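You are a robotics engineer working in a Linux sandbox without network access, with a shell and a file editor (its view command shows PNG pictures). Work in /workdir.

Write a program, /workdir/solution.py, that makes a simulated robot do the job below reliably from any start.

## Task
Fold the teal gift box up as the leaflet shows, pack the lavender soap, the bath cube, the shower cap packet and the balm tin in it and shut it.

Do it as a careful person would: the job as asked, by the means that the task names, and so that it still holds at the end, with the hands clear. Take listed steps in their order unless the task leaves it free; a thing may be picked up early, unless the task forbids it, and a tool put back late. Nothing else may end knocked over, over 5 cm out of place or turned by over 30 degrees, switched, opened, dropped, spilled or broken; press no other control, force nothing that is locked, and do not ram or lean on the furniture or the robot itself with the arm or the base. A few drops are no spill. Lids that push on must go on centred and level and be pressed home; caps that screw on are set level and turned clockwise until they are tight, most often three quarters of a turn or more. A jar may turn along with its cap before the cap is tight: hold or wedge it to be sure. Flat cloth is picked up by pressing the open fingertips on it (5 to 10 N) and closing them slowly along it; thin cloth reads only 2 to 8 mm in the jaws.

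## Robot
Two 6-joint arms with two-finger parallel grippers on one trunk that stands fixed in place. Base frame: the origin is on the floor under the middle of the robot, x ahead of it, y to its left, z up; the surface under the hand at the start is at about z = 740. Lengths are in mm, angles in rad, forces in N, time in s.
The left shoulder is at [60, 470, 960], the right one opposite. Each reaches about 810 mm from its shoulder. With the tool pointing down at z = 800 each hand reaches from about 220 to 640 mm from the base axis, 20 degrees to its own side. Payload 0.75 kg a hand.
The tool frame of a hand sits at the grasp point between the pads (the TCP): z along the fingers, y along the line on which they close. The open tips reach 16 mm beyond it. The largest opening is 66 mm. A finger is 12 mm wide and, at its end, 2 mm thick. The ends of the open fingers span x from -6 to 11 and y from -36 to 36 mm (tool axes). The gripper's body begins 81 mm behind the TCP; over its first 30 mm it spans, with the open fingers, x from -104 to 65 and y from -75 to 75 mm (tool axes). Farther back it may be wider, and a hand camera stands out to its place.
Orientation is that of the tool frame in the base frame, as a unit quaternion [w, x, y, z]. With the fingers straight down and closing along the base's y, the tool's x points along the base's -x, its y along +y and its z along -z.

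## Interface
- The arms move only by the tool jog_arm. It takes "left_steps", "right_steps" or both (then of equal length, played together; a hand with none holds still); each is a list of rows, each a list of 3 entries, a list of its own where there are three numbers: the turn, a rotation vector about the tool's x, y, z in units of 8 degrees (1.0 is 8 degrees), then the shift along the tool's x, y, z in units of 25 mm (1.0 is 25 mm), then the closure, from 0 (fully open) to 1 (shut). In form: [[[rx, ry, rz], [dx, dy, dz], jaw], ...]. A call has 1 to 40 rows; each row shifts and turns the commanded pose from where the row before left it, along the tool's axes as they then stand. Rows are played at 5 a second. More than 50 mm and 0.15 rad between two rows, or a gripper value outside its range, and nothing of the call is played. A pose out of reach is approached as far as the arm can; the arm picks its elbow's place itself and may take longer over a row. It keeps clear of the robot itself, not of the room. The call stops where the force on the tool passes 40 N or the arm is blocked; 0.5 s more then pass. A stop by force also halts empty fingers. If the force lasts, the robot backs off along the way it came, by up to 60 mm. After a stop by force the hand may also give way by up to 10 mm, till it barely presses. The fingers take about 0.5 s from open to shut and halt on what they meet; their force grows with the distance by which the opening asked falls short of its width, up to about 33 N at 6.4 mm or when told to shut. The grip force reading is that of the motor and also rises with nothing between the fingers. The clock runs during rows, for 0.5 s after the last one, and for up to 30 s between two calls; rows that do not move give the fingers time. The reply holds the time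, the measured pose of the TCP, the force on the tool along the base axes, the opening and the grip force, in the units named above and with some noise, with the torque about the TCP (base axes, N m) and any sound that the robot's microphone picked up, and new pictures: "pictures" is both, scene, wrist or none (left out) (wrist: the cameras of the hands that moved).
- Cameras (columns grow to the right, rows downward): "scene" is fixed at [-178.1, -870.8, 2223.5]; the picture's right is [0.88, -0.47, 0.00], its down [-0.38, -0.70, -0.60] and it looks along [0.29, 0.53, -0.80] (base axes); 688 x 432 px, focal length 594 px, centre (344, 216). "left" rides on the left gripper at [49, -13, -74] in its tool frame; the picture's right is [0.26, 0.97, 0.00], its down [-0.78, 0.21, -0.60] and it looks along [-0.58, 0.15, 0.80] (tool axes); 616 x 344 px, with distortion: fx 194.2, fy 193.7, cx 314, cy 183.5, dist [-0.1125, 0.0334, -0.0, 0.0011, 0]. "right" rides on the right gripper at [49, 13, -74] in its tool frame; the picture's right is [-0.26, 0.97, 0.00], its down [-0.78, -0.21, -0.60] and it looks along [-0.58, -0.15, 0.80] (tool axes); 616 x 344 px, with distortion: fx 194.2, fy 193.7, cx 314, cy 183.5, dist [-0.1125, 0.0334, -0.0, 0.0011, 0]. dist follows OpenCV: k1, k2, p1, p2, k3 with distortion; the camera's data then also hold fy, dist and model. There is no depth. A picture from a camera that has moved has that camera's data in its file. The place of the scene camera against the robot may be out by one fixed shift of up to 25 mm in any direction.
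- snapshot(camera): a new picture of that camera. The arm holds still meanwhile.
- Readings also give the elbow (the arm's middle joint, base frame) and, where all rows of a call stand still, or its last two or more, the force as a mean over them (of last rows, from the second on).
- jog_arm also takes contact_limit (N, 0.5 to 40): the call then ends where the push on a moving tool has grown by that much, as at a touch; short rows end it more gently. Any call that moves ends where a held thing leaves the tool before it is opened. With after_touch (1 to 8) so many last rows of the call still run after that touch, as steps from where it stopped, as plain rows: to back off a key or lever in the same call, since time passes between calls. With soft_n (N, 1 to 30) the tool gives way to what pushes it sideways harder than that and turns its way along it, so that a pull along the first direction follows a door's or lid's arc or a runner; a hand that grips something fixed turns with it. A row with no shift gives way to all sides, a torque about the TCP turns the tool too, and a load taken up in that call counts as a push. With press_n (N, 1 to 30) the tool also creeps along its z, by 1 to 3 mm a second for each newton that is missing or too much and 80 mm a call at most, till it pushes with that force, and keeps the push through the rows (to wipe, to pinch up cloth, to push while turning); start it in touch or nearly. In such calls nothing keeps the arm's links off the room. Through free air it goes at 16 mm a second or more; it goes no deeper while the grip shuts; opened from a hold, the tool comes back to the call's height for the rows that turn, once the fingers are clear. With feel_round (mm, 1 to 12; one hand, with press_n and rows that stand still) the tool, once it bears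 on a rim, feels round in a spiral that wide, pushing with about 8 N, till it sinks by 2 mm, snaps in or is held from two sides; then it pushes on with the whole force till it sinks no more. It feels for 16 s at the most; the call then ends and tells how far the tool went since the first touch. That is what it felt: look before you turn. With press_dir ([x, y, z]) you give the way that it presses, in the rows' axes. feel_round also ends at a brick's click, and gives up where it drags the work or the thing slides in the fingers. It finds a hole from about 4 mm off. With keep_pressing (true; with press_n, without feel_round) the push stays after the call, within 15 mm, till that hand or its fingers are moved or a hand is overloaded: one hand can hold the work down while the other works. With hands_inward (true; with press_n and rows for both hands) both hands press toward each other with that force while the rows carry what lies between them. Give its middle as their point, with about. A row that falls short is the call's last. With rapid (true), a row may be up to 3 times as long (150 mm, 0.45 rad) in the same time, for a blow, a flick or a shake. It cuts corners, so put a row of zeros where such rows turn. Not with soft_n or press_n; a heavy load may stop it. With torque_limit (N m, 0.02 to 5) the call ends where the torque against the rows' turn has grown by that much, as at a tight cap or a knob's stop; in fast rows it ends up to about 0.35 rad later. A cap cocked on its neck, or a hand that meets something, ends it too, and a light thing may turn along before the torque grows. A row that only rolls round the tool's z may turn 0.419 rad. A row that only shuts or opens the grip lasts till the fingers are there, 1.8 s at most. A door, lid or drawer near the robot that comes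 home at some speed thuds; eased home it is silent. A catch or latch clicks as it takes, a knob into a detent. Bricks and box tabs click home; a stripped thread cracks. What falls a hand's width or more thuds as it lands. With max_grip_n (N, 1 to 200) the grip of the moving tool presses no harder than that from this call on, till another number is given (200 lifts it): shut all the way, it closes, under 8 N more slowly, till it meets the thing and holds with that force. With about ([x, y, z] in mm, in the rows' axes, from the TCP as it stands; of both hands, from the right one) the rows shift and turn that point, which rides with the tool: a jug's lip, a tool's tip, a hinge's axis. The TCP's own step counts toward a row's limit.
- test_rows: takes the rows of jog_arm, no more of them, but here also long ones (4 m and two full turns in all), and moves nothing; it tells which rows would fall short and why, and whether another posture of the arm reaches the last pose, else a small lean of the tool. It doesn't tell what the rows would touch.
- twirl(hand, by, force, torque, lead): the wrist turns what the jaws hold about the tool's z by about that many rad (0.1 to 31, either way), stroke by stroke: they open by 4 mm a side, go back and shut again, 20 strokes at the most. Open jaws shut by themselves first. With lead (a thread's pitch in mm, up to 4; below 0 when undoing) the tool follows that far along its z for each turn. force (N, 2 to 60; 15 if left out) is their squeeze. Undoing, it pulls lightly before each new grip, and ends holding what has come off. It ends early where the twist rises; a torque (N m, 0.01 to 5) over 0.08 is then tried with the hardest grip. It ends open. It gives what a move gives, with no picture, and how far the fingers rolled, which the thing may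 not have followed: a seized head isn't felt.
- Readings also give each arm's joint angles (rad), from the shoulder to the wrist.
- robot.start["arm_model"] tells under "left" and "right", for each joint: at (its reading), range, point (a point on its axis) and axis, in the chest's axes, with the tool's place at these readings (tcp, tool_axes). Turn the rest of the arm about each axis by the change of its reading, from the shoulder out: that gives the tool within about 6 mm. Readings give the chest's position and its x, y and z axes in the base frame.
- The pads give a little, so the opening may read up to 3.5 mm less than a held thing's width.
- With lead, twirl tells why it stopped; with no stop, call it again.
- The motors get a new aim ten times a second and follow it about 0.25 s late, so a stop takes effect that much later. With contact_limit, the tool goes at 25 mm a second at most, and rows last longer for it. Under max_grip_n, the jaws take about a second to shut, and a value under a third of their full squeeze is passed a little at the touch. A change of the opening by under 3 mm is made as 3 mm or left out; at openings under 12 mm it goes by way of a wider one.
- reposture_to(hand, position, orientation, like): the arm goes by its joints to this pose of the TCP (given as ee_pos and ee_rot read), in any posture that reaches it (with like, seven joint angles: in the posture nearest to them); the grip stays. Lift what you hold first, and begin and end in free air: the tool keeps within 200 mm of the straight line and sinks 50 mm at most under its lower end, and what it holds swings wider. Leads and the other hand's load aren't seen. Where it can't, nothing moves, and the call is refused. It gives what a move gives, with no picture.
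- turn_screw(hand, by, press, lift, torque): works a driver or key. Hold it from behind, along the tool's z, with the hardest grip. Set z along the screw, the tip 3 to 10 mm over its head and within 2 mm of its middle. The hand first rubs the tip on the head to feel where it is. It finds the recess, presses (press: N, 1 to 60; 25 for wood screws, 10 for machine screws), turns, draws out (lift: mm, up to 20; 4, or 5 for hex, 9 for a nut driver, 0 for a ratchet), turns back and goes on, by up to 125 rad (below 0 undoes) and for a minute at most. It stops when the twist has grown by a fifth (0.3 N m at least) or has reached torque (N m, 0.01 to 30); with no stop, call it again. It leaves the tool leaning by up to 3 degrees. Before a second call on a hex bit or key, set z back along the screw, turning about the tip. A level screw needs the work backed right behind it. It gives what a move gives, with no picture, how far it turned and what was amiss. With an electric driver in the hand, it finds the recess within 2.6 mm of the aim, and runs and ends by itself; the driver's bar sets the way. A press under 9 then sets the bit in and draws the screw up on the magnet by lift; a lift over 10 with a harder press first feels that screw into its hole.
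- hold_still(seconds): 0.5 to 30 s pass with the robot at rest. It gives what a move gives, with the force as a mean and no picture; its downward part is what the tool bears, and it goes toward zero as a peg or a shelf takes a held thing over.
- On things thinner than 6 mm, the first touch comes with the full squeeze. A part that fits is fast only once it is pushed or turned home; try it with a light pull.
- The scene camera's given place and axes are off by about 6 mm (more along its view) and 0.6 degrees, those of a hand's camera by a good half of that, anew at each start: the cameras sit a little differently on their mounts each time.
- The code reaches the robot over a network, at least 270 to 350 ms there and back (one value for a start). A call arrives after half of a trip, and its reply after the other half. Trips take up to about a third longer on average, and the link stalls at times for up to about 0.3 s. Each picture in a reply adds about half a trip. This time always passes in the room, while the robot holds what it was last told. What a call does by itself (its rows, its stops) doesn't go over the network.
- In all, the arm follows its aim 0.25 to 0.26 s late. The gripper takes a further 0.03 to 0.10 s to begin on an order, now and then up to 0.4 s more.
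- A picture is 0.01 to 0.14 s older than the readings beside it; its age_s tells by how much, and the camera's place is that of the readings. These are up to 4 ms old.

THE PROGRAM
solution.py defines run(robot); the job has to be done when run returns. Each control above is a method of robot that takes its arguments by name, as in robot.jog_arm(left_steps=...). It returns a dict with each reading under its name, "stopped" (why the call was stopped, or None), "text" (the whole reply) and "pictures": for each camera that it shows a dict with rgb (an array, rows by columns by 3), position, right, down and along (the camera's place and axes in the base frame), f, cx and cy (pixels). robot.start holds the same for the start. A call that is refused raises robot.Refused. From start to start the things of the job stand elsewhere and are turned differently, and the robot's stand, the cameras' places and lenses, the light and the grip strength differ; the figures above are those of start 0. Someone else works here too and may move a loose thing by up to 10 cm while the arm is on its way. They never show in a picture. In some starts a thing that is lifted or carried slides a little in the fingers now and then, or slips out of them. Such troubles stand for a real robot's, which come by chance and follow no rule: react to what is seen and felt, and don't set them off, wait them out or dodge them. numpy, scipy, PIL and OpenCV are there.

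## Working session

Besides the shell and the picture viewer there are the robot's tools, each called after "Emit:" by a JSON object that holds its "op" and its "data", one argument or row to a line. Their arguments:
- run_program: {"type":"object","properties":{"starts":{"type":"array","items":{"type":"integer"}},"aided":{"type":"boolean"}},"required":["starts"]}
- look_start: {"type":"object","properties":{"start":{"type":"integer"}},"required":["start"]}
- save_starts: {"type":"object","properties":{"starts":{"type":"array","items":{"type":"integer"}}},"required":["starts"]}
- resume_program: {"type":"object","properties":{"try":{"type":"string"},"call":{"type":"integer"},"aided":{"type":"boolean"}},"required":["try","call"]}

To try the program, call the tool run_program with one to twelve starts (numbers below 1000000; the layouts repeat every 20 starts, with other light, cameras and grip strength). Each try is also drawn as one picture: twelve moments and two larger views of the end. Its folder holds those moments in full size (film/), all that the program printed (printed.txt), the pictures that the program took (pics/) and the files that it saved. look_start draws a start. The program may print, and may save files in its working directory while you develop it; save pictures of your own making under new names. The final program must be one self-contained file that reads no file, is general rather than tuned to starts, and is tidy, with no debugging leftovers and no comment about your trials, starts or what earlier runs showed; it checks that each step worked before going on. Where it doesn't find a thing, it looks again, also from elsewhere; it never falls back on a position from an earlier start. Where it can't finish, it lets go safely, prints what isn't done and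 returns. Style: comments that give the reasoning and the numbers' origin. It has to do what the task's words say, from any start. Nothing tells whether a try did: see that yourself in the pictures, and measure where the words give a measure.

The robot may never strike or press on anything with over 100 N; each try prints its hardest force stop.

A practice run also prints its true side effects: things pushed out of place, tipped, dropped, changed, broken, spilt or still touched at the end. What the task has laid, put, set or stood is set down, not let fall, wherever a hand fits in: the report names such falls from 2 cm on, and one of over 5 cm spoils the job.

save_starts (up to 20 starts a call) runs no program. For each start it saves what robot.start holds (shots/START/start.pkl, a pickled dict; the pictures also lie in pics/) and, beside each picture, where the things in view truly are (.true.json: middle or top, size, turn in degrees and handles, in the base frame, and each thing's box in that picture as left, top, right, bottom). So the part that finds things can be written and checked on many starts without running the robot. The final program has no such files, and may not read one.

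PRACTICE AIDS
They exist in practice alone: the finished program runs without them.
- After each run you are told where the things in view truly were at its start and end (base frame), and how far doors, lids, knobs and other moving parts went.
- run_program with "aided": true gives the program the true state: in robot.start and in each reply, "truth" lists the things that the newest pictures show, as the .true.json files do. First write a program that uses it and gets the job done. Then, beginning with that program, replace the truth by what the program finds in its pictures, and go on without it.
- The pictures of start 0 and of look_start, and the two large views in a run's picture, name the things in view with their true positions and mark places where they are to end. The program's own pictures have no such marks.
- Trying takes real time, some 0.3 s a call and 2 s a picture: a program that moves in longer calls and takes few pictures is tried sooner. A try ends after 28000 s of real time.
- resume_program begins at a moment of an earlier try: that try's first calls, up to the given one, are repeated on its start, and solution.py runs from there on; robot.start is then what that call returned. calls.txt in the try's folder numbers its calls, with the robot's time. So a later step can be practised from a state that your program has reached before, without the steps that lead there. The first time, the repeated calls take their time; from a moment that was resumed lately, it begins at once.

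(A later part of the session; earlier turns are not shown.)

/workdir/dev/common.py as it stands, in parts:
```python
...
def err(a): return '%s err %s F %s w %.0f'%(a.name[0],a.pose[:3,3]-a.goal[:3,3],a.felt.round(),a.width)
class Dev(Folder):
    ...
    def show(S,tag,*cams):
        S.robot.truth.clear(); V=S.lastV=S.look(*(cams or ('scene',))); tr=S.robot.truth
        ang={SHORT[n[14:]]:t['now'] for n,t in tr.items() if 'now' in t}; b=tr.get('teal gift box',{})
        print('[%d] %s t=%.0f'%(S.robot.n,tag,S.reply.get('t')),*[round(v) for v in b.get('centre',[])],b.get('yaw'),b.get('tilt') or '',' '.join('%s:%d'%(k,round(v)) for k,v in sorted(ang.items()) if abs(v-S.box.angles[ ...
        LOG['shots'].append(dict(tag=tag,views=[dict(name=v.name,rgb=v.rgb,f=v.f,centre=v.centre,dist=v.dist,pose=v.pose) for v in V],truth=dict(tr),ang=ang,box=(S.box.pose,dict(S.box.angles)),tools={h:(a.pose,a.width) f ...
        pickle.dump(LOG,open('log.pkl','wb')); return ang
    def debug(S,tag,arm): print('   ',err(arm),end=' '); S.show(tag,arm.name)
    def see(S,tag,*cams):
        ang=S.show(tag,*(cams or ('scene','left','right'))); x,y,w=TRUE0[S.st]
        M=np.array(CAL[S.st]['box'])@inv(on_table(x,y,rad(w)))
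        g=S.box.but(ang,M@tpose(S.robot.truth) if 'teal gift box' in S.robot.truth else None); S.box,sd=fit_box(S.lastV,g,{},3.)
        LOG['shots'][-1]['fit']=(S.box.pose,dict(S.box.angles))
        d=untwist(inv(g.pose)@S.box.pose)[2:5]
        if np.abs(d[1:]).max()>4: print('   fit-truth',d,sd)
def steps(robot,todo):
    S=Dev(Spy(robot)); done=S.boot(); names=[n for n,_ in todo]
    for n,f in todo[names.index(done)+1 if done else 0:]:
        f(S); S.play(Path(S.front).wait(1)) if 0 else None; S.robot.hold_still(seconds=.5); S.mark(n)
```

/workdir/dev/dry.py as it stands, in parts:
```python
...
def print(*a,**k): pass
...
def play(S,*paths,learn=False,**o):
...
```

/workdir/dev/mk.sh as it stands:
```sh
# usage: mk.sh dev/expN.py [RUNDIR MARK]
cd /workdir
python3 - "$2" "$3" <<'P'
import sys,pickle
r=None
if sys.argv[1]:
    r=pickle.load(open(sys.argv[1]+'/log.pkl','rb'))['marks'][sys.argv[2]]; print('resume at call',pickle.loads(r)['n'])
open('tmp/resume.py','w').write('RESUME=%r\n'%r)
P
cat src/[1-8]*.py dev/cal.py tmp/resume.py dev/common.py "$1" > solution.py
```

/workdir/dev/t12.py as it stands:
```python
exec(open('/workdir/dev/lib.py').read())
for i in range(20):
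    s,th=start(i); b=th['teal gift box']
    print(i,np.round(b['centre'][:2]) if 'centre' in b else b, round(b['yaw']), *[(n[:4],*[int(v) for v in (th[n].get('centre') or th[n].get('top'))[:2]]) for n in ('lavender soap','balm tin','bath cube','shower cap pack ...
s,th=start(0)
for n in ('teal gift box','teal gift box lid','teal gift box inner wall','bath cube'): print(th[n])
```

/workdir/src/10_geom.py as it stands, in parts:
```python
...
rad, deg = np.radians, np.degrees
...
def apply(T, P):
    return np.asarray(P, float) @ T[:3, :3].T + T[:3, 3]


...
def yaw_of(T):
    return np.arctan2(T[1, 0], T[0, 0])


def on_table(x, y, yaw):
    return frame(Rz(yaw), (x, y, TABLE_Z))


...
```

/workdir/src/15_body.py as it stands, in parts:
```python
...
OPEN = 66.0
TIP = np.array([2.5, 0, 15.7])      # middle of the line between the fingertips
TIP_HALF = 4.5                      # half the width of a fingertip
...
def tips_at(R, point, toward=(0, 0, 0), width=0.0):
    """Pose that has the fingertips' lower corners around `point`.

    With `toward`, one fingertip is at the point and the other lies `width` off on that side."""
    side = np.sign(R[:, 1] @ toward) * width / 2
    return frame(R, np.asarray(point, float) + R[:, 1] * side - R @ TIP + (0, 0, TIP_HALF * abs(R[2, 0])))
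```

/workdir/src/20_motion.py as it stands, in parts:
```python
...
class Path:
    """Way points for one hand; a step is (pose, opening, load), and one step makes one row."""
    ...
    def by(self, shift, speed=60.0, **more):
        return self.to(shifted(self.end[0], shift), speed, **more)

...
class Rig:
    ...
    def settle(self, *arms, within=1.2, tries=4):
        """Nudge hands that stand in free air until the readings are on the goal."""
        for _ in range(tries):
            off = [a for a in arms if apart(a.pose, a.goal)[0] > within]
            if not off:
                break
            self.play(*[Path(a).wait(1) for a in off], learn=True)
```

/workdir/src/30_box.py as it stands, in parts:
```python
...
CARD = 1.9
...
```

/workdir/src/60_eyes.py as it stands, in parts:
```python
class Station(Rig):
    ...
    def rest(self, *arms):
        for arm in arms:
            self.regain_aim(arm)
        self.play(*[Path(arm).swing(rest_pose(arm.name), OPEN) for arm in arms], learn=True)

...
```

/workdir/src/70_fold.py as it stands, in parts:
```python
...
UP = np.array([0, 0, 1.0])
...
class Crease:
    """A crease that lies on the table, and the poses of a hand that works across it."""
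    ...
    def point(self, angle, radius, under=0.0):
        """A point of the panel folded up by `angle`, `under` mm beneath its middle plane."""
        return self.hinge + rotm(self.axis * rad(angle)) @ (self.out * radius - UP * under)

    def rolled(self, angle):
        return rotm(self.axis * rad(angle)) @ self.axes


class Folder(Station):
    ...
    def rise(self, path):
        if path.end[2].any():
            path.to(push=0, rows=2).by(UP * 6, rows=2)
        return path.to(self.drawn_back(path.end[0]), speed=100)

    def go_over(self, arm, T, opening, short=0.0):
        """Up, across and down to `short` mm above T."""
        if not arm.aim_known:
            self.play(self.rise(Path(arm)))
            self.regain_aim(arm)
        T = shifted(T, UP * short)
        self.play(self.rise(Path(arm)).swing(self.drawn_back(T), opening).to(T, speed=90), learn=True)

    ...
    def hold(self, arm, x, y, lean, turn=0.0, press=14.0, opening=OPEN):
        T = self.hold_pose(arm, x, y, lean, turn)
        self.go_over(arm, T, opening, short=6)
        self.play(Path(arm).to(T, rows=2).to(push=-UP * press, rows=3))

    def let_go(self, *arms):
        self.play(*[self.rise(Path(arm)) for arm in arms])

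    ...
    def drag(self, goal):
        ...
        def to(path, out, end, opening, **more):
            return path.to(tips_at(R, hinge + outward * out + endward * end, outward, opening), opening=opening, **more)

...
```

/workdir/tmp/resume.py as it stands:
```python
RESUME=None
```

View /workdir/runs/018_start19/film.png

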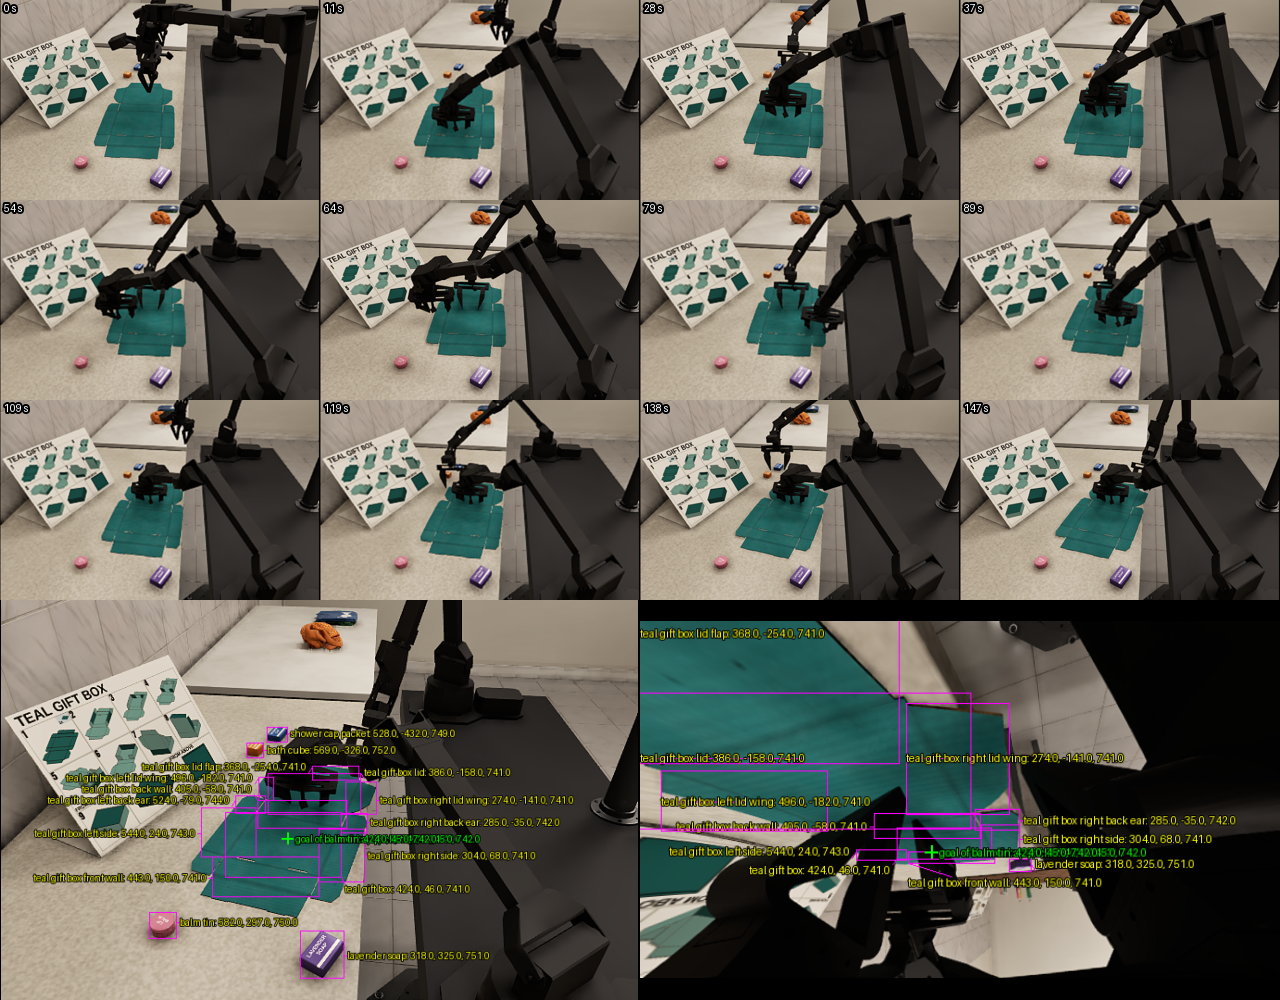

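```bash
cd /workdir
cat > dev/exp11.py <<'E'
def lift(S,arm,name,lean,tilt=5,past=3,rise=10,inward=6,speed=25,top=48,press=3):
    c=Crease(S.box,name,arm,lean); R=c.rolled(-tilt)
    pose=lambda p: tips_at(R,p,-c.out,OPEN)
    edge=c.point(0,c.width,CARD/2)
    S.go_over(arm,pose(edge+c.out*7),OPEN,short=5); S.settle(arm)
    path=Path(arm).to(pose(edge+c.out*7),push=-press*UP,at=edge,rows=2).to(pose(edge-c.out*past),speed=25)
    S.play(path); print('   in',err(arm))
    path=Path(arm).to(pose(edge-c.out*(past+1)),push=0,rows=1).to(pose(edge-c.out*(past+inward)+UP*rise),speed=speed)
    a0=deg(np.arcsin(rise/c.width))
    for a in np.arange(a0+8,top,8): path.to(pose(c.point(a,c.width-2,CARD/2)-c.out*(past+inward)),speed=40)
    S.play(path); S.debug('lifted '+name,arm)
    S.play(S.rise(Path(arm).by(c.out*30,speed=60)))
VAR={19:dict(),13:dict(tilt=0,inward=8,rise=8),0:dict(tilt=12),7:dict(speed=50)}
def sgn(S,sg): return '+' if sg*S.near>0 else '-'
def s_drag(S):
    if S.st==19: S.drag(S.station)
    S.see('dragged')
def a(S):
    S.hold(S.back,0,74,40,press=10)
    for n in ('side'+sgn(S,-1),'side'+sgn(S,1),'top'):
        try: S.see('held'); lift(S,S.front,n,25 if n!='top' else 10,**VAR[S.st])
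        except Failed as e: print(e)
    S.see('done')
def b(S):
    S.let_go(S.back); S.rest(S.back); S.hold(S.front,0,125,40,press=10)
    for n in ('wing'+sgn(S,-1),'flap','wing'+sgn(S,1)):
        try: S.see('held'); lift(S,S.back,n,25 if n!='flap' else 10,**VAR[S.st])
        except Failed as e: print(e)
    S.see('done')
def run(robot):
    steps(robot,[('drag',s_drag),('a',a),('b',b)])
E
sh dev/mk.sh dev/exp11.py; for s in 19 13 0 7; do echo $s; python3 dev/dry.py $s; done
```

```text
19
drag plat 141  | table 54  | leaf 99  | reach 129  | joint 451  | q4 535  | card 53  | hands 77 
a plat 15 lift:997 | table 28  | leaf 24 lift:997 | reach 42  | joint 186  | q4 262  | card 51  | hands 65 
b plat 26  | table 28  | leaf 34  | reach 68  | joint 217  | q4 237  | card 52  | hands 54 
13
drag plat 141  | table 290  | leaf 256  | reach 96  | joint 717  | q4 1174  | card 297  | hands 162 
a plat 94  | table 28  | leaf 68  | reach 96  | joint 413  | q4 513  | card 51  | hands 50 
0
drag plat 141  | table 290  | leaf 242  | reach 103  | joint 721  | q4 1182  | card 303  | hands 173 
a plat -30 lift:997 | table 28  | leaf 95  | reach 86  | joint 270  | q4 395  | card 52  | hands 54 
b plat 48  | table 28  | leaf 14 lift:997 | reach 68  | joint 215  | q4 293  | card 52  | hands 73 
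7
drag plat 141  | table 290  | leaf 219  | reach 122  | joint 636  | q4 1148  | card 301  | hands 273 
a plat -26 go_over:841 | table 28  | leaf 99  | reach 107  | joint 330  | q4 264  | card 51  | hands 65 
b plat 63  | table 28  | leaf 52  | reach 75  | joint 237  | q4 274  | card 52  | hands 54 Traceback (most recent call last):
  File "/workdir/dev/dry.py", line 41, in <module>
    run(Fake())
    ~~~^^^^^^^^
  File "solution.py", line 1021, in run
    steps(robot,[('drag',s_drag),('a',a),('b',b)])
    ~~~~~^^^^^^^^^^^^^^^^^^^^^^^^^^^^^^^^^^^^^^^^^
  File "solution.py", line 990, in steps
    f(S); S.play(Path(S.front).wait(1)) if 0 else None; S.robot.hold_still(seconds=.5); S.mark(n)
    ~^^^
  File "solution.py", line 1015, in b
    S.let_go(S.back); S.rest(S.back); S.hold(S.front,0,125,40,press=10)
                                      ~~~~~~^^^^^^^^^^^^^^^^^^^^^^^^^^^
  File "solution.py", line 851, in hold
    self.go_over(arm, T, opening, short=6)
    ~~~~~~~~~~~~^^^^^^^^^^^^^^^^^^^^^^^^^^
  File "solution.py", line 841, in go_over
    self.play(self.rise(Path(arm)).swing(self.drawn_back(T), opening).to(T, speed=90), learn=True)
    ~~~~~~~~~^^^^^^^^^^^^^^^^^^^^^^^^^^^^^^^^^^^^^^^^^^^^^^^^^^^^^^^^^^^^^^^^^^^^^^^^^^^^^^^^^^^^^
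  File "/workdir/dev/dry.py", line 14, in play
    rows=max(len(p.steps) for p in paths); plans=[S.aims(p,rows) for p in paths]; who=sys._getframe(1).f_code.co_name+':%d'%sys._getframe(1).f_lineno
                                                  ~~~~~~^^^^^^^^
  File "solution.py", line 356, in aims
    raise Failed('the %s hand cannot reach %s' % (arm.name, T[:3, 3].round()))
Failed: the left hand cannot reach [456. -96. 792.]
```

```bash
cd /workdir; sed -i 's/    if S.st==19: S.drag(S.station)/    S.drag(S.station)/' dev/exp11.py; sh dev/mk.sh dev/exp11.py; for s in 13 0 7; do echo $s; python3 dev/dry.py $s; done; python3 dev/t12.py
```

```text
13
drag plat 141  | table 54  | leaf 78  | reach 68  | joint 275  | q4 525  | card 53  | hands 77 
a plat 23 go_over:841 | table 28  | leaf 27  | reach 57  | joint 240  | q4 303  | card 51  | hands 50 
b plat 33  | table 28  | leaf 38  | reach 68  | joint 216  | q4 316  | card 51  | hands 40 
0
drag plat 66  | table 54  | leaf 74  | reach 85  | joint 347  | q4 279  | card 53  | hands 77 
a plat 3 lift:997 | table 28  | leaf 14 lift:997 | reach 21 lift:997 | joint 81 lift:997 | q4 87 lift:997 | card 52  | hands 55 
b plat 14 lift:997 | table 28  | leaf 24 lift:997 | reach 68  | joint 217  | q4 136 lift:1002 | card 52  | hands 73 
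7
drag plat 65  | table 54  | leaf 96  | reach 115  | joint 421  | q4 262  | card 53  | hands 77 
a plat 15 lift:997 | table 28  | leaf 24 lift:997 | reach 42  | joint 185  | q4 216  | card 51  | hands 65 
b plat 26  | table 28  | leaf 34  | reach 68  | joint 215  | q4 202  | card 52  | hands 54 
0 [371.  22.] -149 ('lave', 511, 389) ('balm', 269, 344) ('bath', 369, -318) ('show', 520, -380)
1 [472.  66.] 170 ('lave', 581, 322) ('balm', 300, 267) ('bath', 322, -291) ('show', 403, -358)
2 [352. -44.] -178 ('lave', 286, 356) ('balm', 555, 300) ('bath', 596, -532) ('show', 376, -458)
3 [407.  37.] 168 ('lave', 514, 405) ('balm', 382, 521) ('bath', 409, -344) ('show', 492, -357)
4 [348. -30.] -155 ('lave', 408, 293) ('balm', 285, 288) ('bath', 229, -271) ('show', 476, -436)
5 [414. -45.] 163 ('lave', 543, 287) ('balm', 423, 384) ('bath', 533, -380) ('show', 551, -280)
6 [438.  40.] 154 ('lave', 570, 424) ('balm', 380, 306) ('bath', 426, -335) ('show', 689, -149)
7 [369. -27.] -26 ('lave', 599, 450) ('balm', 314, 382) ('bath', 643, -429) ('show', 400, -311)
8 [432.  86.] -169 ('lave', 612, 397) ('balm', 584, 486) ('bath', 534, -394) ('show', 660, -223)
9 [443. -15.] 168 ('lave', 413, 381) ('balm', 573, 213) ('bath', 396, -425) ('show', 590, -416)
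10 [396.   4.] 151 ('lave', 509, 259) ('balm', 316, 335) ('bath', 337, -371) ('show', 407, -378)
11 [445.  64.] -178 ('lave', 521, 374) ('balm', 421, 403) ('bath', 625, -328) ('show', 288, -282)
12 [460. -18.] -173 ('lave', 474, 337) ('balm', 388, 340) ('bath', 647, -354) ('show', 572, -274)
13 [472.   1.] 175 ('lave', 483, 269) ('balm', 401, 378) ('bath', 317, -373) ('show', 415, -399)
14 [472. 101.] -174 ('lave', 277, 398) ('balm', 309, 320) ('bath', 358, -366) ('show', 419, -474)
15 [403. -57.] -173 ('lave', 367, 276) ('balm', 493, 416) ('bath', 627, -447) ('show', 630, -360)
16 [420.  95.] -171 ('lave', 409, 341) ('balm', 333, 477) ('bath', 577, -355) ('show', 564, -269)
17 [367.  58.] -173 ('lave', 527, 268) ('balm', 270, 332) ('bath', 558, -384) ('show', 335, -392)
18 [455.   2.] 177 ('lave', 558, 401) ('balm', 434, 432) ('bath', 646, -309) ('show', 640, -206)
19 [440.  63.] -177 ('lave', 318, 325) ('balm', 582, 297) ('bath', 569, -326) ('show', 528, -432)
{'name': 'teal gift box', 'centre': [371.0, 22.0, 741.0], 'size': [192.0, 159.0, 2.0], 'yaw': -149.0, 'tilt': 0, 'foot_top_z': [740.0, 742.0], 'box': [326, -1, 465, 143]}
{'name': 'teal gift box lid', 'centre': [477.0, -156.0, 741.0], 'moves': 'turns', 'axis': [-0.86, -0.51, 0.0], 'pivot': [438.0, -91.0, 741.0], 'now': 0.0, 'shut_open': [90.0, 0.0], 'box': [248, 105, 365, 210]}
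{'name': 'teal gift box inner wall', 'centre': [288.0, 162.0, 741.0], 'handles': [[279.0, 177.0, 741.0]], 'moves': 'turns', 'axis': [0.86, 0.51, 0.0], 'pivot': [301.0, 140.0, 741.0], 'now': -0.0, 'shut_open': [90.0, 0.0], 'box': [471, -26, 544, 89]}
{'name': 'bath cube', 'centre': [369.0, -318.0, 752.0], 'size': [34.0, 34.0, 24.0], 'yaw': 39.0, 'tilt': 0, 'foot_top_z': [740.0, 764.0], 'box': [194, 118, 224, 147]}
```

Emit:
{"op": "run_program", "data": {
  "starts": [19,13,0,7],
  "aided": true
}}

```text
start 19: the program ran to its end; ended at 167 s after 83 calls; force stops 0; side effects: guest box back is still touched; picture: runs/019_start19/film.png
truly, at the start (base frame, mm): teal gift box middle [440.0, 63.0, 741.0], turned -177.0 degrees; lavender soap middle [318.0, 325.0, 751.0], turned -116.0 degrees; teal gift box inside top [440.0, 62.0, 742.0], turned -177.0 degrees; bath cube middle [569.0, -326.0, 752.0], turned -103.0 degrees; shower cap packet middle [528.0, -432.0, 749.0], turned -101.0 degrees; balm tin middle [582.0, 297.0, 750.0], turned -24.0 degrees; teal gift box right lid wing middle [340.0, -155.0, 741.0], turned to 0.0 degrees (shut 90.0, open 0.0); teal gift box wall top middle [432.0, 197.0, 741.0], turned to -0.0 degrees (shut 90.0, open 0.0); teal gift box right front ear middle [312.0, 162.0, 741.0], turned to -0.0 degrees (shut 90.0, open 0.0); teal gift box front wall middle [434.0, 168.0, 741.0], turned to -0.0 degrees (shut 90.0, open 0.0); teal gift box inner wall middle [430.0, 224.0, 741.0], turned to -0.0 degrees (shut 90.0, open 0.0); teal gift box lid middle [452.0, -145.0, 741.0], turned to 0.0 degrees (shut 90.0, open 0.0); teal gift box lid flap middle [458.0, -242.0, 741.0], turned to 0.0 degrees (shut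 90.0, open 0.0); teal gift box right back ear middle [325.0, -49.0, 741.0], turned to 0.0 degrees (shut 90.0, open 0.0); teal gift box right side middle [318.0, 56.0, 741.0], turned to 0.0 degrees (shut 90.0, open 0.0); teal gift box back wall middle [446.0, -43.0, 741.0], turned to -0.0 degrees (shut 90.0, open 0.0)
truly, at the end (base frame, mm): teal gift box middle [408.0, 58.0, 741.0], turned -180.0 degrees; lavender soap middle [318.0, 325.0, 751.0], turned -116.0 degrees; teal gift box inside top [408.0, 57.0, 742.0], turned -180.0 degrees; bath cube middle [569.0, -326.0, 752.0], turned -103.0 degrees; shower cap packet middle [528.0, -432.0, 749.0], turned -101.0 degrees; balm tin middle [582.0, 297.0, 750.0], turned -24.0 degrees; teal gift box back wall middle [409.0, -48.0, 741.0], turned to -0.0 degrees (shut 90.0, open 0.0); teal gift box lid middle [409.0, -150.0, 741.0], turned to 0.1 degrees (shut 90.0, open 0.0); teal gift box left back ear middle [530.0, -47.0, 743.0], turned to 0.3 degrees (shut 90.0, open 0.0); teal gift box right lid wing middle [296.0, -153.0, 741.0], turned to 0.2 degrees (shut 90.0, open 0.0); teal gift box right back ear middle [287.0, -47.0, 743.0], turned to 0.3 degrees (shut 90.0, open 0.0); teal gift box left lid wing middle [522.0, -153.0, 741.0], turned to 0.3 degrees (shut 90.0, open 0.0); teal gift box left side middle [531.0, 58.0, 743.0], turned to 3.3 degrees (shut 90.0, open 0.0); teal gift box right side middle [286.0, 58.0, 743.0], turned to 3.9 degrees (shut 90.0, open 0.0); teal gift box lid flap middle [409.0, -247.0, 743.0], turned to 4.3 degrees (shut 90.0, open 0.0); teal gift box front wall middle [408.0, 164.0, 741.0], turned to 0.3 degrees (shut 90.0, open 0.0)
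truly, parts that move: teal gift box right lid wing turns from 90 (shut) to 0 (open) degrees: 0 at the start, 0 to 9.6 on the way, 0.2 at the end; teal gift box wall top turns from 90 (shut) to 0 (open) degrees: -0 at the start, -0.3 to -0 on the way, -0.3 at the end; teal gift box right front ear turns from 90 (shut) to 0 (open) degrees: -0 at the start, -0.1 to -0 on the way, -0.1 at the end; teal gift box front wall turns from 90 (shut) to 0 (open) degrees: -0 at the start, -0 to 0.3 on the way, 0.3 at the end; teal gift box inner wall turns from 90 (shut) to 0 (open) degrees: -0 at the start, -0.3 to -0 on the way, -0.3 at the end; teal gift box lid turns from 90 (shut) to 0 (open) degrees: 0 at the start, -0.1 to 12.2 on the way, 0.1 at the end; teal gift box lid flap turns from 90 (shut) to 0 (open) degrees: 0 at the start, 0 to 4.3 on the way, 4.3 at the end; teal gift box right back ear turns from 90 (shut) to 0 (open) degrees: 0 at the start, 0 to 7.8 on the way, 0.3 at the end
[14] dragged t=28 404 52 741 -179.0  
== mark drag call 15
[20] held t=37 403 51 741 -178.0  
   in l err [3.2 4.  0.3] F [ 7. -3.  1.] w 66
    l err [10.4  9.   0.5] F [ 4.  2. -2.] w 66 [26] lifted side- t=52 396 52 752 -175.0 8 back:8 ear_b+:7 ear_b-:7 side-:20
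[30] held t=55 396 52 741 -175.0  side-:3
   in l err [-3.6  1.  -2.8] F [-0. -1. -0.] w 66
    l err [-8.2  0.6 -4.1] F [-6.  1. -3.] w 66 [35] lifted side+ t=70 407 45 753 -180.0 9 back:9 ear_b+:8 ear_b-:8 side+:18
[39] held t=73 407 46 741 -180.0  side+:4
   in l err [-0.3  5.8  0.1] F [-1.  6.  4.] w 66
    l err [-0.8 -1.2  1.8] F [-2.  1. -2.] w 66 [44] lifted top t=87 408 45 741 180.0  
[48] done t=91 408 45 741 180.0  
== mark a call 49
[56] held t=110 407 51 741 179.0  
   in r err [ 3.6 -3.   0.4] F [11.  3.  1.] w 66
    r err [ 8.8 -9.4  2.4] F [ 9. -3.  0.] w 66 [60] lifted wing- t=123 411 49 741 175.0  lid:12 wing-:11
[64] held t=126 412 49 741 175.0  
   in r err [-0.3 -9.  -0.3] F [-2. -8. 11.] w 66
    r err [ 2.3 -0.1 -0.7] F [ 4.  3. -0.] w 66 [68] lifted flap t=140 412 51 741 175.0  flap:4
[72] held t=143 412 51 741 175.0  flap:4
   in r err [-0.8 -1.2 -1.3] F [-4. -1.  2.] w 66
    r err [-5.  -0.1 -5. ] F [-5.  0. -2.] w 66 [78] lifted wing+ t=160 408 58 741 -180.0  lid:12 wing+:10
[82] done t=164 408 58 741 -180.0  
== mark b call 83

start 13: the program ran to its end; ended at 173 s after 84 calls; force stops 0; side effects: guest box back is still touched; picture: runs/019_start13/film.png
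truly, at the start (base frame, mm): teal gift box middle [472.0, 1.0, 741.0], turned 175.0 degrees; lavender soap middle [483.0, 269.0, 751.0], turned -26.0 degrees; teal gift box inside top [472.0, 0.0, 742.0], turned 175.0 degrees; bath cube middle [317.0, -373.0, 752.0], turned 131.0 degrees; shower cap packet middle [415.0, -399.0, 749.0], turned -119.0 degrees; balm tin middle [401.0, 378.0, 750.0], turned 128.0 degrees; teal gift box right front ear middle [361.0, 118.0, 741.0], turned to -0.0 degrees (shut 90.0, open 0.0); teal gift box right side middle [351.0, 12.0, 741.0], turned to 0.0 degrees (shut 90.0, open 0.0); teal gift box front wall middle [482.0, 106.0, 741.0], turned to -0.0 degrees (shut 90.0, open 0.0); teal gift box right lid wing middle [341.0, -199.0, 741.0], turned to 0.0 degrees (shut 90.0, open 0.0); teal gift box wall top middle [484.0, 135.0, 741.0], turned to -0.0 degrees (shut 90.0, open 0.0); teal gift box lid middle [453.0, -206.0, 741.0], turned to 0.0 degrees (shut 90.0, open 0.0); teal gift box inner wall middle [487.0, 162.0, 741.0], turned to -0.0 degrees (shut 90.0, open 0.0); teal gift box right back ear middle [342.0, -93.0, 741.0], turned to 0.0 degrees (shut 90.0, open 0.0); teal gift box back wall middle [463.0, -104.0, 741.0], turned to -0.0 degrees (shut 90.0, open 0.0); teal gift box lid flap middle [445.0, -303.0, 741.0], turned to 0.0 degrees (shut 90.0, open 0.0)
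truly, at the end (base frame, mm): teal gift box middle [421.0, 42.0, 741.0], turned 178.0 degrees; lavender soap middle [483.0, 269.0, 751.0], turned -26.0 degrees; bath cube middle [317.0, -373.0, 752.0], turned 131.0 degrees; shower cap packet middle [415.0, -399.0, 749.0], turned -119.0 degrees; balm tin middle [401.0, 378.0, 750.0], turned 128.0 degrees; teal gift box back wall middle [417.0, -64.0, 741.0], turned to -0.0 degrees (shut 90.0, open 0.0); teal gift box lid middle [414.0, -166.0, 741.0], turned to 0.1 degrees (shut 90.0, open 0.0); teal gift box right lid wing middle [301.0, -166.0, 741.0], turned to 0.2 degrees (shut 90.0, open 0.0); teal gift box left back ear middle [539.0, -67.0, 741.0], turned to 0.2 degrees (shut 90.0, open 0.0); teal gift box right back ear middle [296.0, -59.0, 741.0], turned to 0.3 degrees (shut 90.0, open 0.0); teal gift box left lid wing middle [527.0, -173.0, 741.0], turned to 0.2 degrees (shut 90.0, open 0.0); teal gift box lid flap middle [411.0, -263.0, 741.0], turned to 0.3 degrees (shut 90.0, open 0.0); teal gift box left side middle [543.0, 38.0, 741.0], turned to 0.0 degrees (shut 90.0, open 0.0); teal gift box right side middle [299.0, 46.0, 741.0], turned to 0.1 degrees (shut 90.0, open 0.0); teal gift box front wall middle [424.0, 148.0, 741.0], turned to -0.0 degrees (shut 90.0, open 0.0); teal gift box wall top middle [425.0, 176.0, 741.0], turned to 0.3 degrees (shut 90.0, open 0.0)
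truly, parts that move: teal gift box right front ear turns from 90 (shut) to 0 (open) degrees: -0 at the start, -0 to -0 on the way, 0 at the end; teal gift box right side turns from 90 (shut) to 0 (open) degrees: 0 at the start, 0 to 0.1 on the way, 0.1 at the end; teal gift box front wall turns from 90 (shut) to 0 (open) degrees: -0 at the start, -0 to -0 on the way, -0 at the end; teal gift box right lid wing turns from 90 (shut) to 0 (open) degrees: 0 at the start, 0 to 0.3 on the way, 0.2 at the end; teal gift box wall top turns from 90 (shut) to 0 (open) degrees: -0 at the start, -0 to 0.3 on the way, 0.3 at the end; teal gift box lid turns from 90 (shut) to 0 (open) degrees: 0 at the start, -0.1 to 0.1 on the way, 0.1 at the end; teal gift box inner wall turns from 90 (shut) to 0 (open) degrees: -0 at the start, -0 to -0 on the way, 0 at the end; teal gift box right back ear turns from 90 (shut) to 0 (open) degrees: 0 at the start, 0 to 0.3 on the way, 0.3 at the end
[14] dragged t=30 421 38 741 178.0  
== mark drag call 15
[20] held t=39 421 38 741 178.0  
   in l err [2.5 2.3 3.2] F [ 4. -2.  2.] w 66
    l err [-0.8  0.8 -3. ] F [11. -7. -2.] w 66 [26] lifted side- t=54 421 37 741 179.0  
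[30] held t=58 421 37 741 179.0  
   in l err [-2.2 -1.7  3.1] F [-2. -1.  4.] w 66
    l err [-0.8 -0.1 -1.4] F [-1.  0. -2.] w 66 [36] lifted side+ t=73 421 36 741 178.0  
[40] held t=77 421 36 741 178.0  
   in l err [1.1 2.3 2. ] F [-2.  4.  3.] w 66
    l err [-2.5  0.7 -0.8] F [-4.  3. -2.] w 66 [44] lifted top t=90 421 35 741 178.0  
[48] done t=93 421 35 741 178.0  
== mark a call 49
[56] held t=113 422 39 741 178.0  
   in r err [ 2.  -1.2  1.7] F [7. 1. 2.] w 66
    r err [0.5 1.3 0.3] F [ 5.  1. -1.] w 66 [61] lifted wing- t=128 422 40 741 178.0  
[65] held t=131 422 40 741 178.0  
   in r err [ 0.7 -2.   0.8] F [ 0. -3.  2.] w 66
    r err [-0.  -0.2 -0.7] F [ 0.  1. -2.] w 66 [71] lifted flap t=148 421 41 741 178.0  
[75] held t=152 421 41 741 178.0  
   in r err [-1.8  2.9  2.6] F [-0.  3.  3.] w 66
    r err [0.5 1.3 0.1] F [ 4.  2. -3.] w 66 [79] lifted wing+ t=166 421 42 741 178.0  
[83] done t=169 421 42 741 178.0  
== mark b call 84

start 0: the program ran to its end; ended at 156 s after 80 calls; force stops 0; side effects: guest box back is still touched; picture: runs/019_start0/film.png
truly, at the start (base frame, mm): teal gift box middle [371.0, 22.0, 741.0], turned -149.0 degrees; lavender soap middle [511.0, 389.0, 751.0], turned -59.0 degrees; teal gift box inside top [371.0, 21.0, 742.0], turned -149.0 degrees; bath cube middle [369.0, -318.0, 752.0], turned 39.0 degrees; shower cap packet middle [520.0, -380.0, 749.0], turned -158.0 degrees; balm tin middle [269.0, 344.0, 750.0], turned 25.0 degrees; teal gift box left front ear middle [421.0, 176.0, 741.0], turned to -0.0 degrees (shut 90.0, open 0.0); teal gift box wall top middle [302.0, 138.0, 741.0], turned to -0.0 degrees (shut 90.0, open 0.0); teal gift box front wall middle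 [317.0, 113.0, 741.0], turned to -0.0 degrees (shut 90.0, open 0.0); teal gift box inner wall middle [288.0, 162.0, 741.0], turned to -0.0 degrees (shut 90.0, open 0.0); teal gift box right back ear middle [320.0, -130.0, 741.0], turned to 0.0 degrees (shut 90.0, open 0.0); teal gift box left side middle [476.0, 85.0, 741.0], turned to 0.0 degrees (shut 90.0, open 0.0); teal gift box back wall middle [425.0, -68.0, 741.0], turned to -0.0 degrees (shut 90.0, open 0.0); teal gift box right side middle [266.0, -40.0, 741.0], turned to 0.0 degrees (shut 90.0, open 0.0); teal gift box right lid wing middle [382.0, -217.0, 741.0], turned to 0.0 degrees (shut 90.0, open 0.0); teal gift box lid middle [477.0, -156.0, 741.0], turned to 0.0 degrees (shut 90.0, open 0.0)
truly, at the end (base frame, mm): teal gift box middle [386.0, 52.0, 741.0], turned -160.0 degrees; lavender soap middle [511.0, 389.0, 751.0], turned -59.0 degrees; teal gift box inside top [387.0, 50.0, 742.0], turned -160.0 degrees; bath cube middle [369.0, -318.0, 752.0], turned 39.0 degrees; shower cap packet middle [520.0, -380.0, 749.0], turned -158.0 degrees; balm tin middle [269.0, 344.0, 750.0], turned 25.0 degrees; teal gift box back wall middle [423.0, -48.0, 741.0], turned to -0.1 degrees (shut 90.0, open 0.0); teal gift box lid middle [459.0, -143.0, 741.0], turned to 0.4 degrees (shut 90.0, open 0.0); teal gift box right lid wing middle [354.0, -186.0, 741.0], turned to 0.3 degrees (shut 90.0, open 0.0); teal gift box right back ear middle [309.0, -89.0, 741.0], turned to 0.9 degrees (shut 90.0, open 0.0); teal gift box left back ear middle [537.0, -5.0, 741.0], turned to 0.8 degrees (shut 90.0, open 0.0); teal gift box left lid wing middle [566.0, -107.0, 742.0], turned to 0.4 degrees (shut 90.0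, open 0.0); teal gift box right side middle [272.0, 9.0, 741.0], turned to 0.2 degrees (shut 90.0, open 0.0); teal gift box left side middle [501.0, 94.0, 741.0], turned to 0.1 degrees (shut 90.0, open 0.0); teal gift box lid flap middle [493.0, -235.0, 742.0], turned to 0.8 degrees (shut 90.0, open 0.0); teal gift box front wall middle [350.0, 151.0, 741.0], turned to 0.4 degrees (shut 90.0, open 0.0)
truly, parts that move: teal gift box left front ear turns from 90 (shut) to 0 (open) degrees: -0 at the start, -0 to 0.1 on the way, 0 at the end; teal gift box wall top turns from 90 (shut) to 0 (open) degrees: -0 at the start, -0.5 to -0 on the way, -0.5 at the end; teal gift box front wall turns from 90 (shut) to 0 (open) degrees: -0 at the start, -0 to 0.5 on the way, 0.4 at the end; teal gift box inner wall turns from 90 (shut) to 0 (open) degrees: -0 at the start, -0.5 to -0 on the way, -0.5 at the end; teal gift box right back ear turns from 90 (shut) to 0 (open) degrees: 0 at the start, 0 to 0.9 on the way, 0.9 at the end; teal gift box left side turns from 90 (shut) to 0 (open) degrees: 0 at the start, 0 to 0.3 on the way, 0.1 at the end; teal gift box back wall turns from 90 (shut) to 0 (open) degrees: -0 at the start, -0.1 to 0.1 on the way, -0.1 at the end; teal gift box right side turns from 90 (shut) to 0 (open) degrees: 0 at the start, 0 to 0.2 on the way, 0.2 at the end
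[14] dragged t=31 397 49 741 -167.0  
== mark drag call 15
[20] held t=40 397 49 741 -166.0  
   in l err [2.3 4.1 1.5] F [-3.  3.  2.] w 66
    l err [-0.6  0.6 -2. ] F [ 3. -2. -1.] w 66 [27] lifted side- t=57 391 47 741 -164.0  
[31] held t=60 391 47 741 -164.0  
   REACH 32 left hand out of reach, approached as far as the arm can row 18 (row 18: the arm would meet the robot's body; short by 11.0 mm and 0.0 rad)
a move was cut short: out of reach
[35] held t=66 391 47 741 -164.0  
   in l err [-1.8  8.5  0.6] F [-3. 10. 14.] w 66
    l err [-0.4  0.3 -0.1] F [ 2. -3. -1.] w 66 [45] lifted top t=90 393 43 741 -164.0  
[49] done t=93 393 43 741 -164.0  
== mark a call 50
[57] held t=113 393 46 741 -165.0  
the right hand cannot reach [ 576. -196.  850.]
[60] held t=113 393 46 741 -165.0  
   in r err [ 2.5 -8.7  1.5] F [-3. -6.  6.] w 66
    r err [  7.3 -16.8  -1.3] F [  1. -12.  -1.] w 66 [65] lifted flap t=129 391 48 741 -164.0  flap:2 lid:8
[69] held t=132 391 48 741 -164.0  
   in r err [-4.  -0.7  1.9] F [-8. -5.  9.] w 66
    r err [-5.8 -3.5 -6.4] F [-3. -4. -2.] w 66 [75] lifted wing+ t=149 387 51 741 -160.0  lid:9 wing+:7
[79] done t=153 386 52 741 -160.0  
== mark b call 80

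start 7: the program ran to its end; ended at 161 s after 81 calls; force stops 0; side effects: guest box back is still touched; picture: runs/019_start7/film.png
truly, at the start (base frame, mm): teal gift box middle [369.0, -27.0, 741.0], turned -26.0 degrees; lavender soap middle [599.0, 450.0, 751.0], turned -21.0 degrees; teal gift box inside top [369.0, -26.0, 742.0], turned -26.0 degrees; bath cube middle [643.0, -429.0, 752.0], turned 26.0 degrees; shower cap packet middle [400.0, -311.0, 749.0], turned 67.0 degrees; balm tin middle [314.0, 382.0, 750.0], turned -141.0 degrees; teal gift box left lid wing middle [360.0, 212.0, 741.0], turned to 0.0 degrees (shut 90.0, open 0.0); teal gift box lid middle [460.0, 160.0, 741.0], turned to 0.0 degrees (shut 90.0, open 0.0); teal gift box lid flap middle [503.0, 248.0, 741.0], turned to 0.0 degrees (shut 90.0, open 0.0); teal gift box left back ear middle [305.0, 121.0, 741.0], turned to 0.0 degrees (shut 90.0, open 0.0); teal gift box back wall middle [415.0, 68.0, 741.0], turned to -0.0 degrees (shut 90.0, open 0.0); teal gift box right lid wing middle [563.0, 113.0, 741.0], turned to 0.0 degrees (shut 90.0, open 0.0); teal gift box inner wall middle [298.0, -173.0, 741.0], turned to -0.0 degrees (shut 90.0, open 0.0); teal gift box wall top middle [310.0, -148.0, 741.0], turned to -0.0 degrees (shut 90.0, open 0.0); teal gift box front wall middle [322.0, -122.0, 741.0], turned to -0.0 degrees (shut 90.0, open 0.0); teal gift box left side middle [259.0, 26.0, 741.0], turned to 0.0 degrees (shut 90.0, open 0.0)
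truly, at the end (base frame, mm): teal gift box middle [391.0, -50.0, 741.0], turned -13.0 degrees; lavender soap middle [599.0, 450.0, 751.0], turned -21.0 degrees; teal gift box inside top [392.0, -49.0, 742.0], turned -13.0 degrees; bath cube middle [643.0, -429.0, 752.0], turned 26.0 degrees; shower cap packet middle [400.0, -311.0, 749.0], turned 67.0 degrees; teal gift box back wall middle [415.0, 53.0, 741.0], turned to -0.0 degrees (shut 90.0, open 0.0); teal gift box lid middle [437.0, 152.0, 741.0], turned to 0.1 degrees (shut 90.0, open 0.0); teal gift box left lid wing middle [328.0, 181.0, 741.0], turned to 0.8 degrees (shut 90.0, open 0.0); teal gift box left back ear middle [296.0, 79.0, 742.0], turned to 1.0 degrees (shut 90.0, open 0.0); teal gift box right back ear middle [533.0, 25.0, 741.0], turned to 0.6 degrees (shut 90.0, open 0.0); teal gift box right lid wing middle [548.0, 131.0, 741.0], turned to 0.2 degrees (shut 90.0, open 0.0); teal gift box lid flap middle [459.0, 248.0, 741.0], turned to 1.0 degrees (shut 90.0, open 0.0); teal gift box left side middle [272.0, -23.0, 741.0], turned to 0.2 degrees (shut 90.0, open 0.0); teal gift box right side middle [510.0, -77.0, 741.0], turned to 0.2 degrees (shut 90.0, open 0.0); teal gift box front wall middle [368.0, -153.0, 741.0], turned to 0.5 degrees (shut 90.0, open 0.0); teal gift box wall top middle [362.0, -181.0, 741.0], turned to 0.0 degrees (shut 90.0, open 0.0)
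truly, parts that move: teal gift box left lid wing turns from 90 (shut) to 0 (open) degrees: 0 at the start, 0 to 0.8 on the way, 0.8 at the end; teal gift box lid turns from 90 (shut) to 0 (open) degrees: 0 at the start, -0.1 to 8.3 on the way, 0.1 at the end; teal gift box lid flap turns from 90 (shut) to 0 (open) degrees: 0 at the start, 0 to 1.1 on the way, 1 at the end; teal gift box left back ear turns from 90 (shut) to 0 (open) degrees: 0 at the start, 0 to 1.1 on the way, 1 at the end; teal gift box back wall turns from 90 (shut) to 0 (open) degrees: -0 at the start, -0.1 to 0.1 on the way, -0 at the end; teal gift box right lid wing turns from 90 (shut) to 0 (open) degrees: 0 at the start, 0 to 0.5 on the way, 0.2 at the end; teal gift box inner wall turns from 90 (shut) to 0 (open) degrees: -0 at the start, -0 to -0 on the way, -0 at the end; teal gift box wall top turns from 90 (shut) to 0 (open) degrees: -0 at the start, -0 to -0 on the way, 0 at the end
[14] dragged t=29 397 -47 741 -10.0  
== mark drag call 15
[20] held t=38 397 -46 741 -11.0  
   in r err [ 2.5 -4.3  0.5] F [-4. -4.  2.] w 66
    r err [-0.3 -0.9 -1. ] F [ 3.  1. -1.] w 66 [24] lifted side+ t=49 392 -45 741 -13.0  
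[28] held t=53 392 -45 741 -13.0  
   REACH 29 right hand out of reach, approached as far as the arm can row 17 (row 17: the arm would meet the robot's body; short by 16.0 mm and 0.0 rad)
a move was cut short: out of reach
[32] held t=59 392 -45 741 -13.0  
   in r err [-1.9 -9.5 -0.4] F [-4. -9. 13.] w 66
    r err [ 0.6  0.8 -0.1] F [ 5.  4. -0.] w 66 [38] lifted top t=74 393 -43 741 -12.0  
[42] done t=78 393 -43 741 -12.0  
== mark a call 43
[50] held t=97 394 -47 741 -12.0  
   in l err [3.  4.5 0.5] F [ 6. -2.  0.] w 66
    l err [-1.2 -0.2 -1.6] F [ 0. -1. -3.] w 66 [58] lifted wing+ t=117 395 -47 741 -9.0  
[62] held t=120 395 -47 741 -9.0  
   in l err [ 0.7  5.5 -0. ] F [-1.  4.  2.] w 66
    l err [ 6.9 17.4 -2.8] F [ 6. 10. -1.] w 66 [67] lifted flap t=135 393 -48 741 -10.0  lid:8
[71] held t=138 393 -48 741 -10.0  
   in l err [-8.5  1.9  0.1] F [-12.  10.  14.] w 66
    l err [-1.3 -0.5 -0.1] F [-0. -0. -2.] w 66 [76] lifted wing- t=154 391 -50 741 -13.0  
[80] done t=158 391 -50 741 -13.0  
== mark b call 81
```

```bash
cd /workdir
cat > dev/exp12.py <<'E'
def pinch(S,arm,name,lean,a=10,bias=0,press=16,grip=9,top=45,dbg=True):
    c=Crease(S.box,name,arm,lean); th=S.box.angles[name]+(S.box.angles['inner'] if name=='top' else 0)
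    a=min(a,OPEN-4-c.width*np.cos(rad(th))); A=c.hinge-c.out*a+UP*CARD/2
    pose=lambda roll,w: tips_at(c.rolled(roll),A,c.out,w)
    def st():
        T=arm.pose; y=T[:3,1]*np.sign(T[:3,1]@c.out); tip=apply(T,TIP)-y*arm.width/2-A
        return 'roll %.1f w %.1f A(%.0f %.0f %.1f) F%s'%(deg(np.arctan2(y[2],y@c.out)),arm.width,tip@c.out,tip@c.axis,tip[2]-TIP_HALF*abs(T[2,0]),arm.felt.round())
    S.go_over(arm,pose(bias,OPEN),OPEN,short=5); S.settle(arm)
    S.play(Path(arm).to(pose(bias,OPEN),rows=1).to(push=-press*UP,rows=3)); print('  ',name,'a %.0f down'%a,st())
    w=a+c.width*np.cos(rad(th))
    S.play(Path(arm).to(pose(bias,w),opening=w-6,rows=3),max_grip_n=grip); print('   closed',st())
    for roll in np.linspace(bias,top,5)[1:]:
        S.play(Path(arm).to(pose(roll,arm.width-1),opening=max(0,arm.width-12),push=-press*UP,at=A,speed=45),max_grip_n=grip)
        print('   ',st(),end=' '); S.show('rolled',arm.name)
    path=Path(arm).to(pose(top,OPEN),opening=OPEN,push=-6*UP,at=A,rows=5).to(pose(top/2,OPEN),speed=80)
    S.play(S.rise(path),max_grip_n=200)
def sgn(S,sg): return '+' if sg*S.near>0 else '-'
def s_drag(S):
    S.station=on_table(410,0,yaw_of(S.station)); S.drag(S.station); S.see('dragged'); S.rest(S.back)
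def one(n,hand,lean,**k):
    def f(S):
        name=n if isinstance(n,str) else n[0]+sgn(S,n[1]); arm=getattr(S,hand)
        for a in (10,15,22):
            pinch(S,arm,name,lean,a=a,**k); S.see('after',arm.name,'scene')
    return f
def run(robot):
    steps(robot,[('drag',s_drag),('far',one(('side',-1),'front',15,top=40)),('near',one(('side',1),'front',15,top=40))])
E
sh dev/mk.sh dev/exp12.py; for s in 13; do echo $s; python3 dev/dry.py $s; done
```

```text
13
drag plat 139  | table 54  | leaf 78  | reach 68  | joint 275  | q4 535  | card 53  | hands 77 Traceback (most recent call last):
  File "/workdir/dev/dry.py", line 41, in <module>
    run(Fake())
    ~~~^^^^^^^^
  File "solution.py", line 1017, in run
    steps(robot,[('drag',s_drag),('far',one(('side',-1),'front',15,top=40)),('near',one(('side',1),'front',15,top=40))])
    ~~~~~^^^^^^^^^^^^^^^^^^^^^^^^^^^^^^^^^^^^^^^^^^^^^^^^^^^^^^^^^^^^^^^^^^^^^^^^^^^^^^^^^^^^^^^^^^^^^^^^^^^^^^^^^^^^^^^
  File "solution.py", line 990, in steps
    f(S); S.play(Path(S.front).wait(1)) if 0 else None; S.robot.hold_still(seconds=.5); S.mark(n)
    ~^^^
  File "solution.py", line 1014, in f
    pinch(S,arm,name,lean,a=a,**k); S.see('after',arm.name,'scene')
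    ~~~~~^^^^^^^^^^^^^^^^^^^^^^^^^
  File "solution.py", line 998, in pinch
    S.go_over(arm,pose(bias,OPEN),OPEN,short=5); S.settle(arm)
    ~~~~~~~~~^^^^^^^^^^^^^^^^^^^^^^^^^^^^^^^^^^
  File "solution.py", line 841, in go_over
    self.play(self.rise(Path(arm)).swing(self.drawn_back(T), opening).to(T, speed=90), learn=True)
    ~~~~~~~~~^^^^^^^^^^^^^^^^^^^^^^^^^^^^^^^^^^^^^^^^^^^^^^^^^^^^^^^^^^^^^^^^^^^^^^^^^^^^^^^^^^^^^
  File "/workdir/dev/dry.py", line 14, in play
    rows=max(len(p.steps) for p in paths); plans=[S.aims(p,rows) for p in paths]; who=sys._getframe(1).f_code.co_name+':%d'%sys._getframe(1).f_lineno
                                                  ~~~~~~^^^^^^^^
  File "solution.py", line 356, in aims
    raise Failed('the %s hand cannot reach %s' % (arm.name, T[:3, 3].round()))
Failed: the left hand cannot reach [529.  42. 764.]
```

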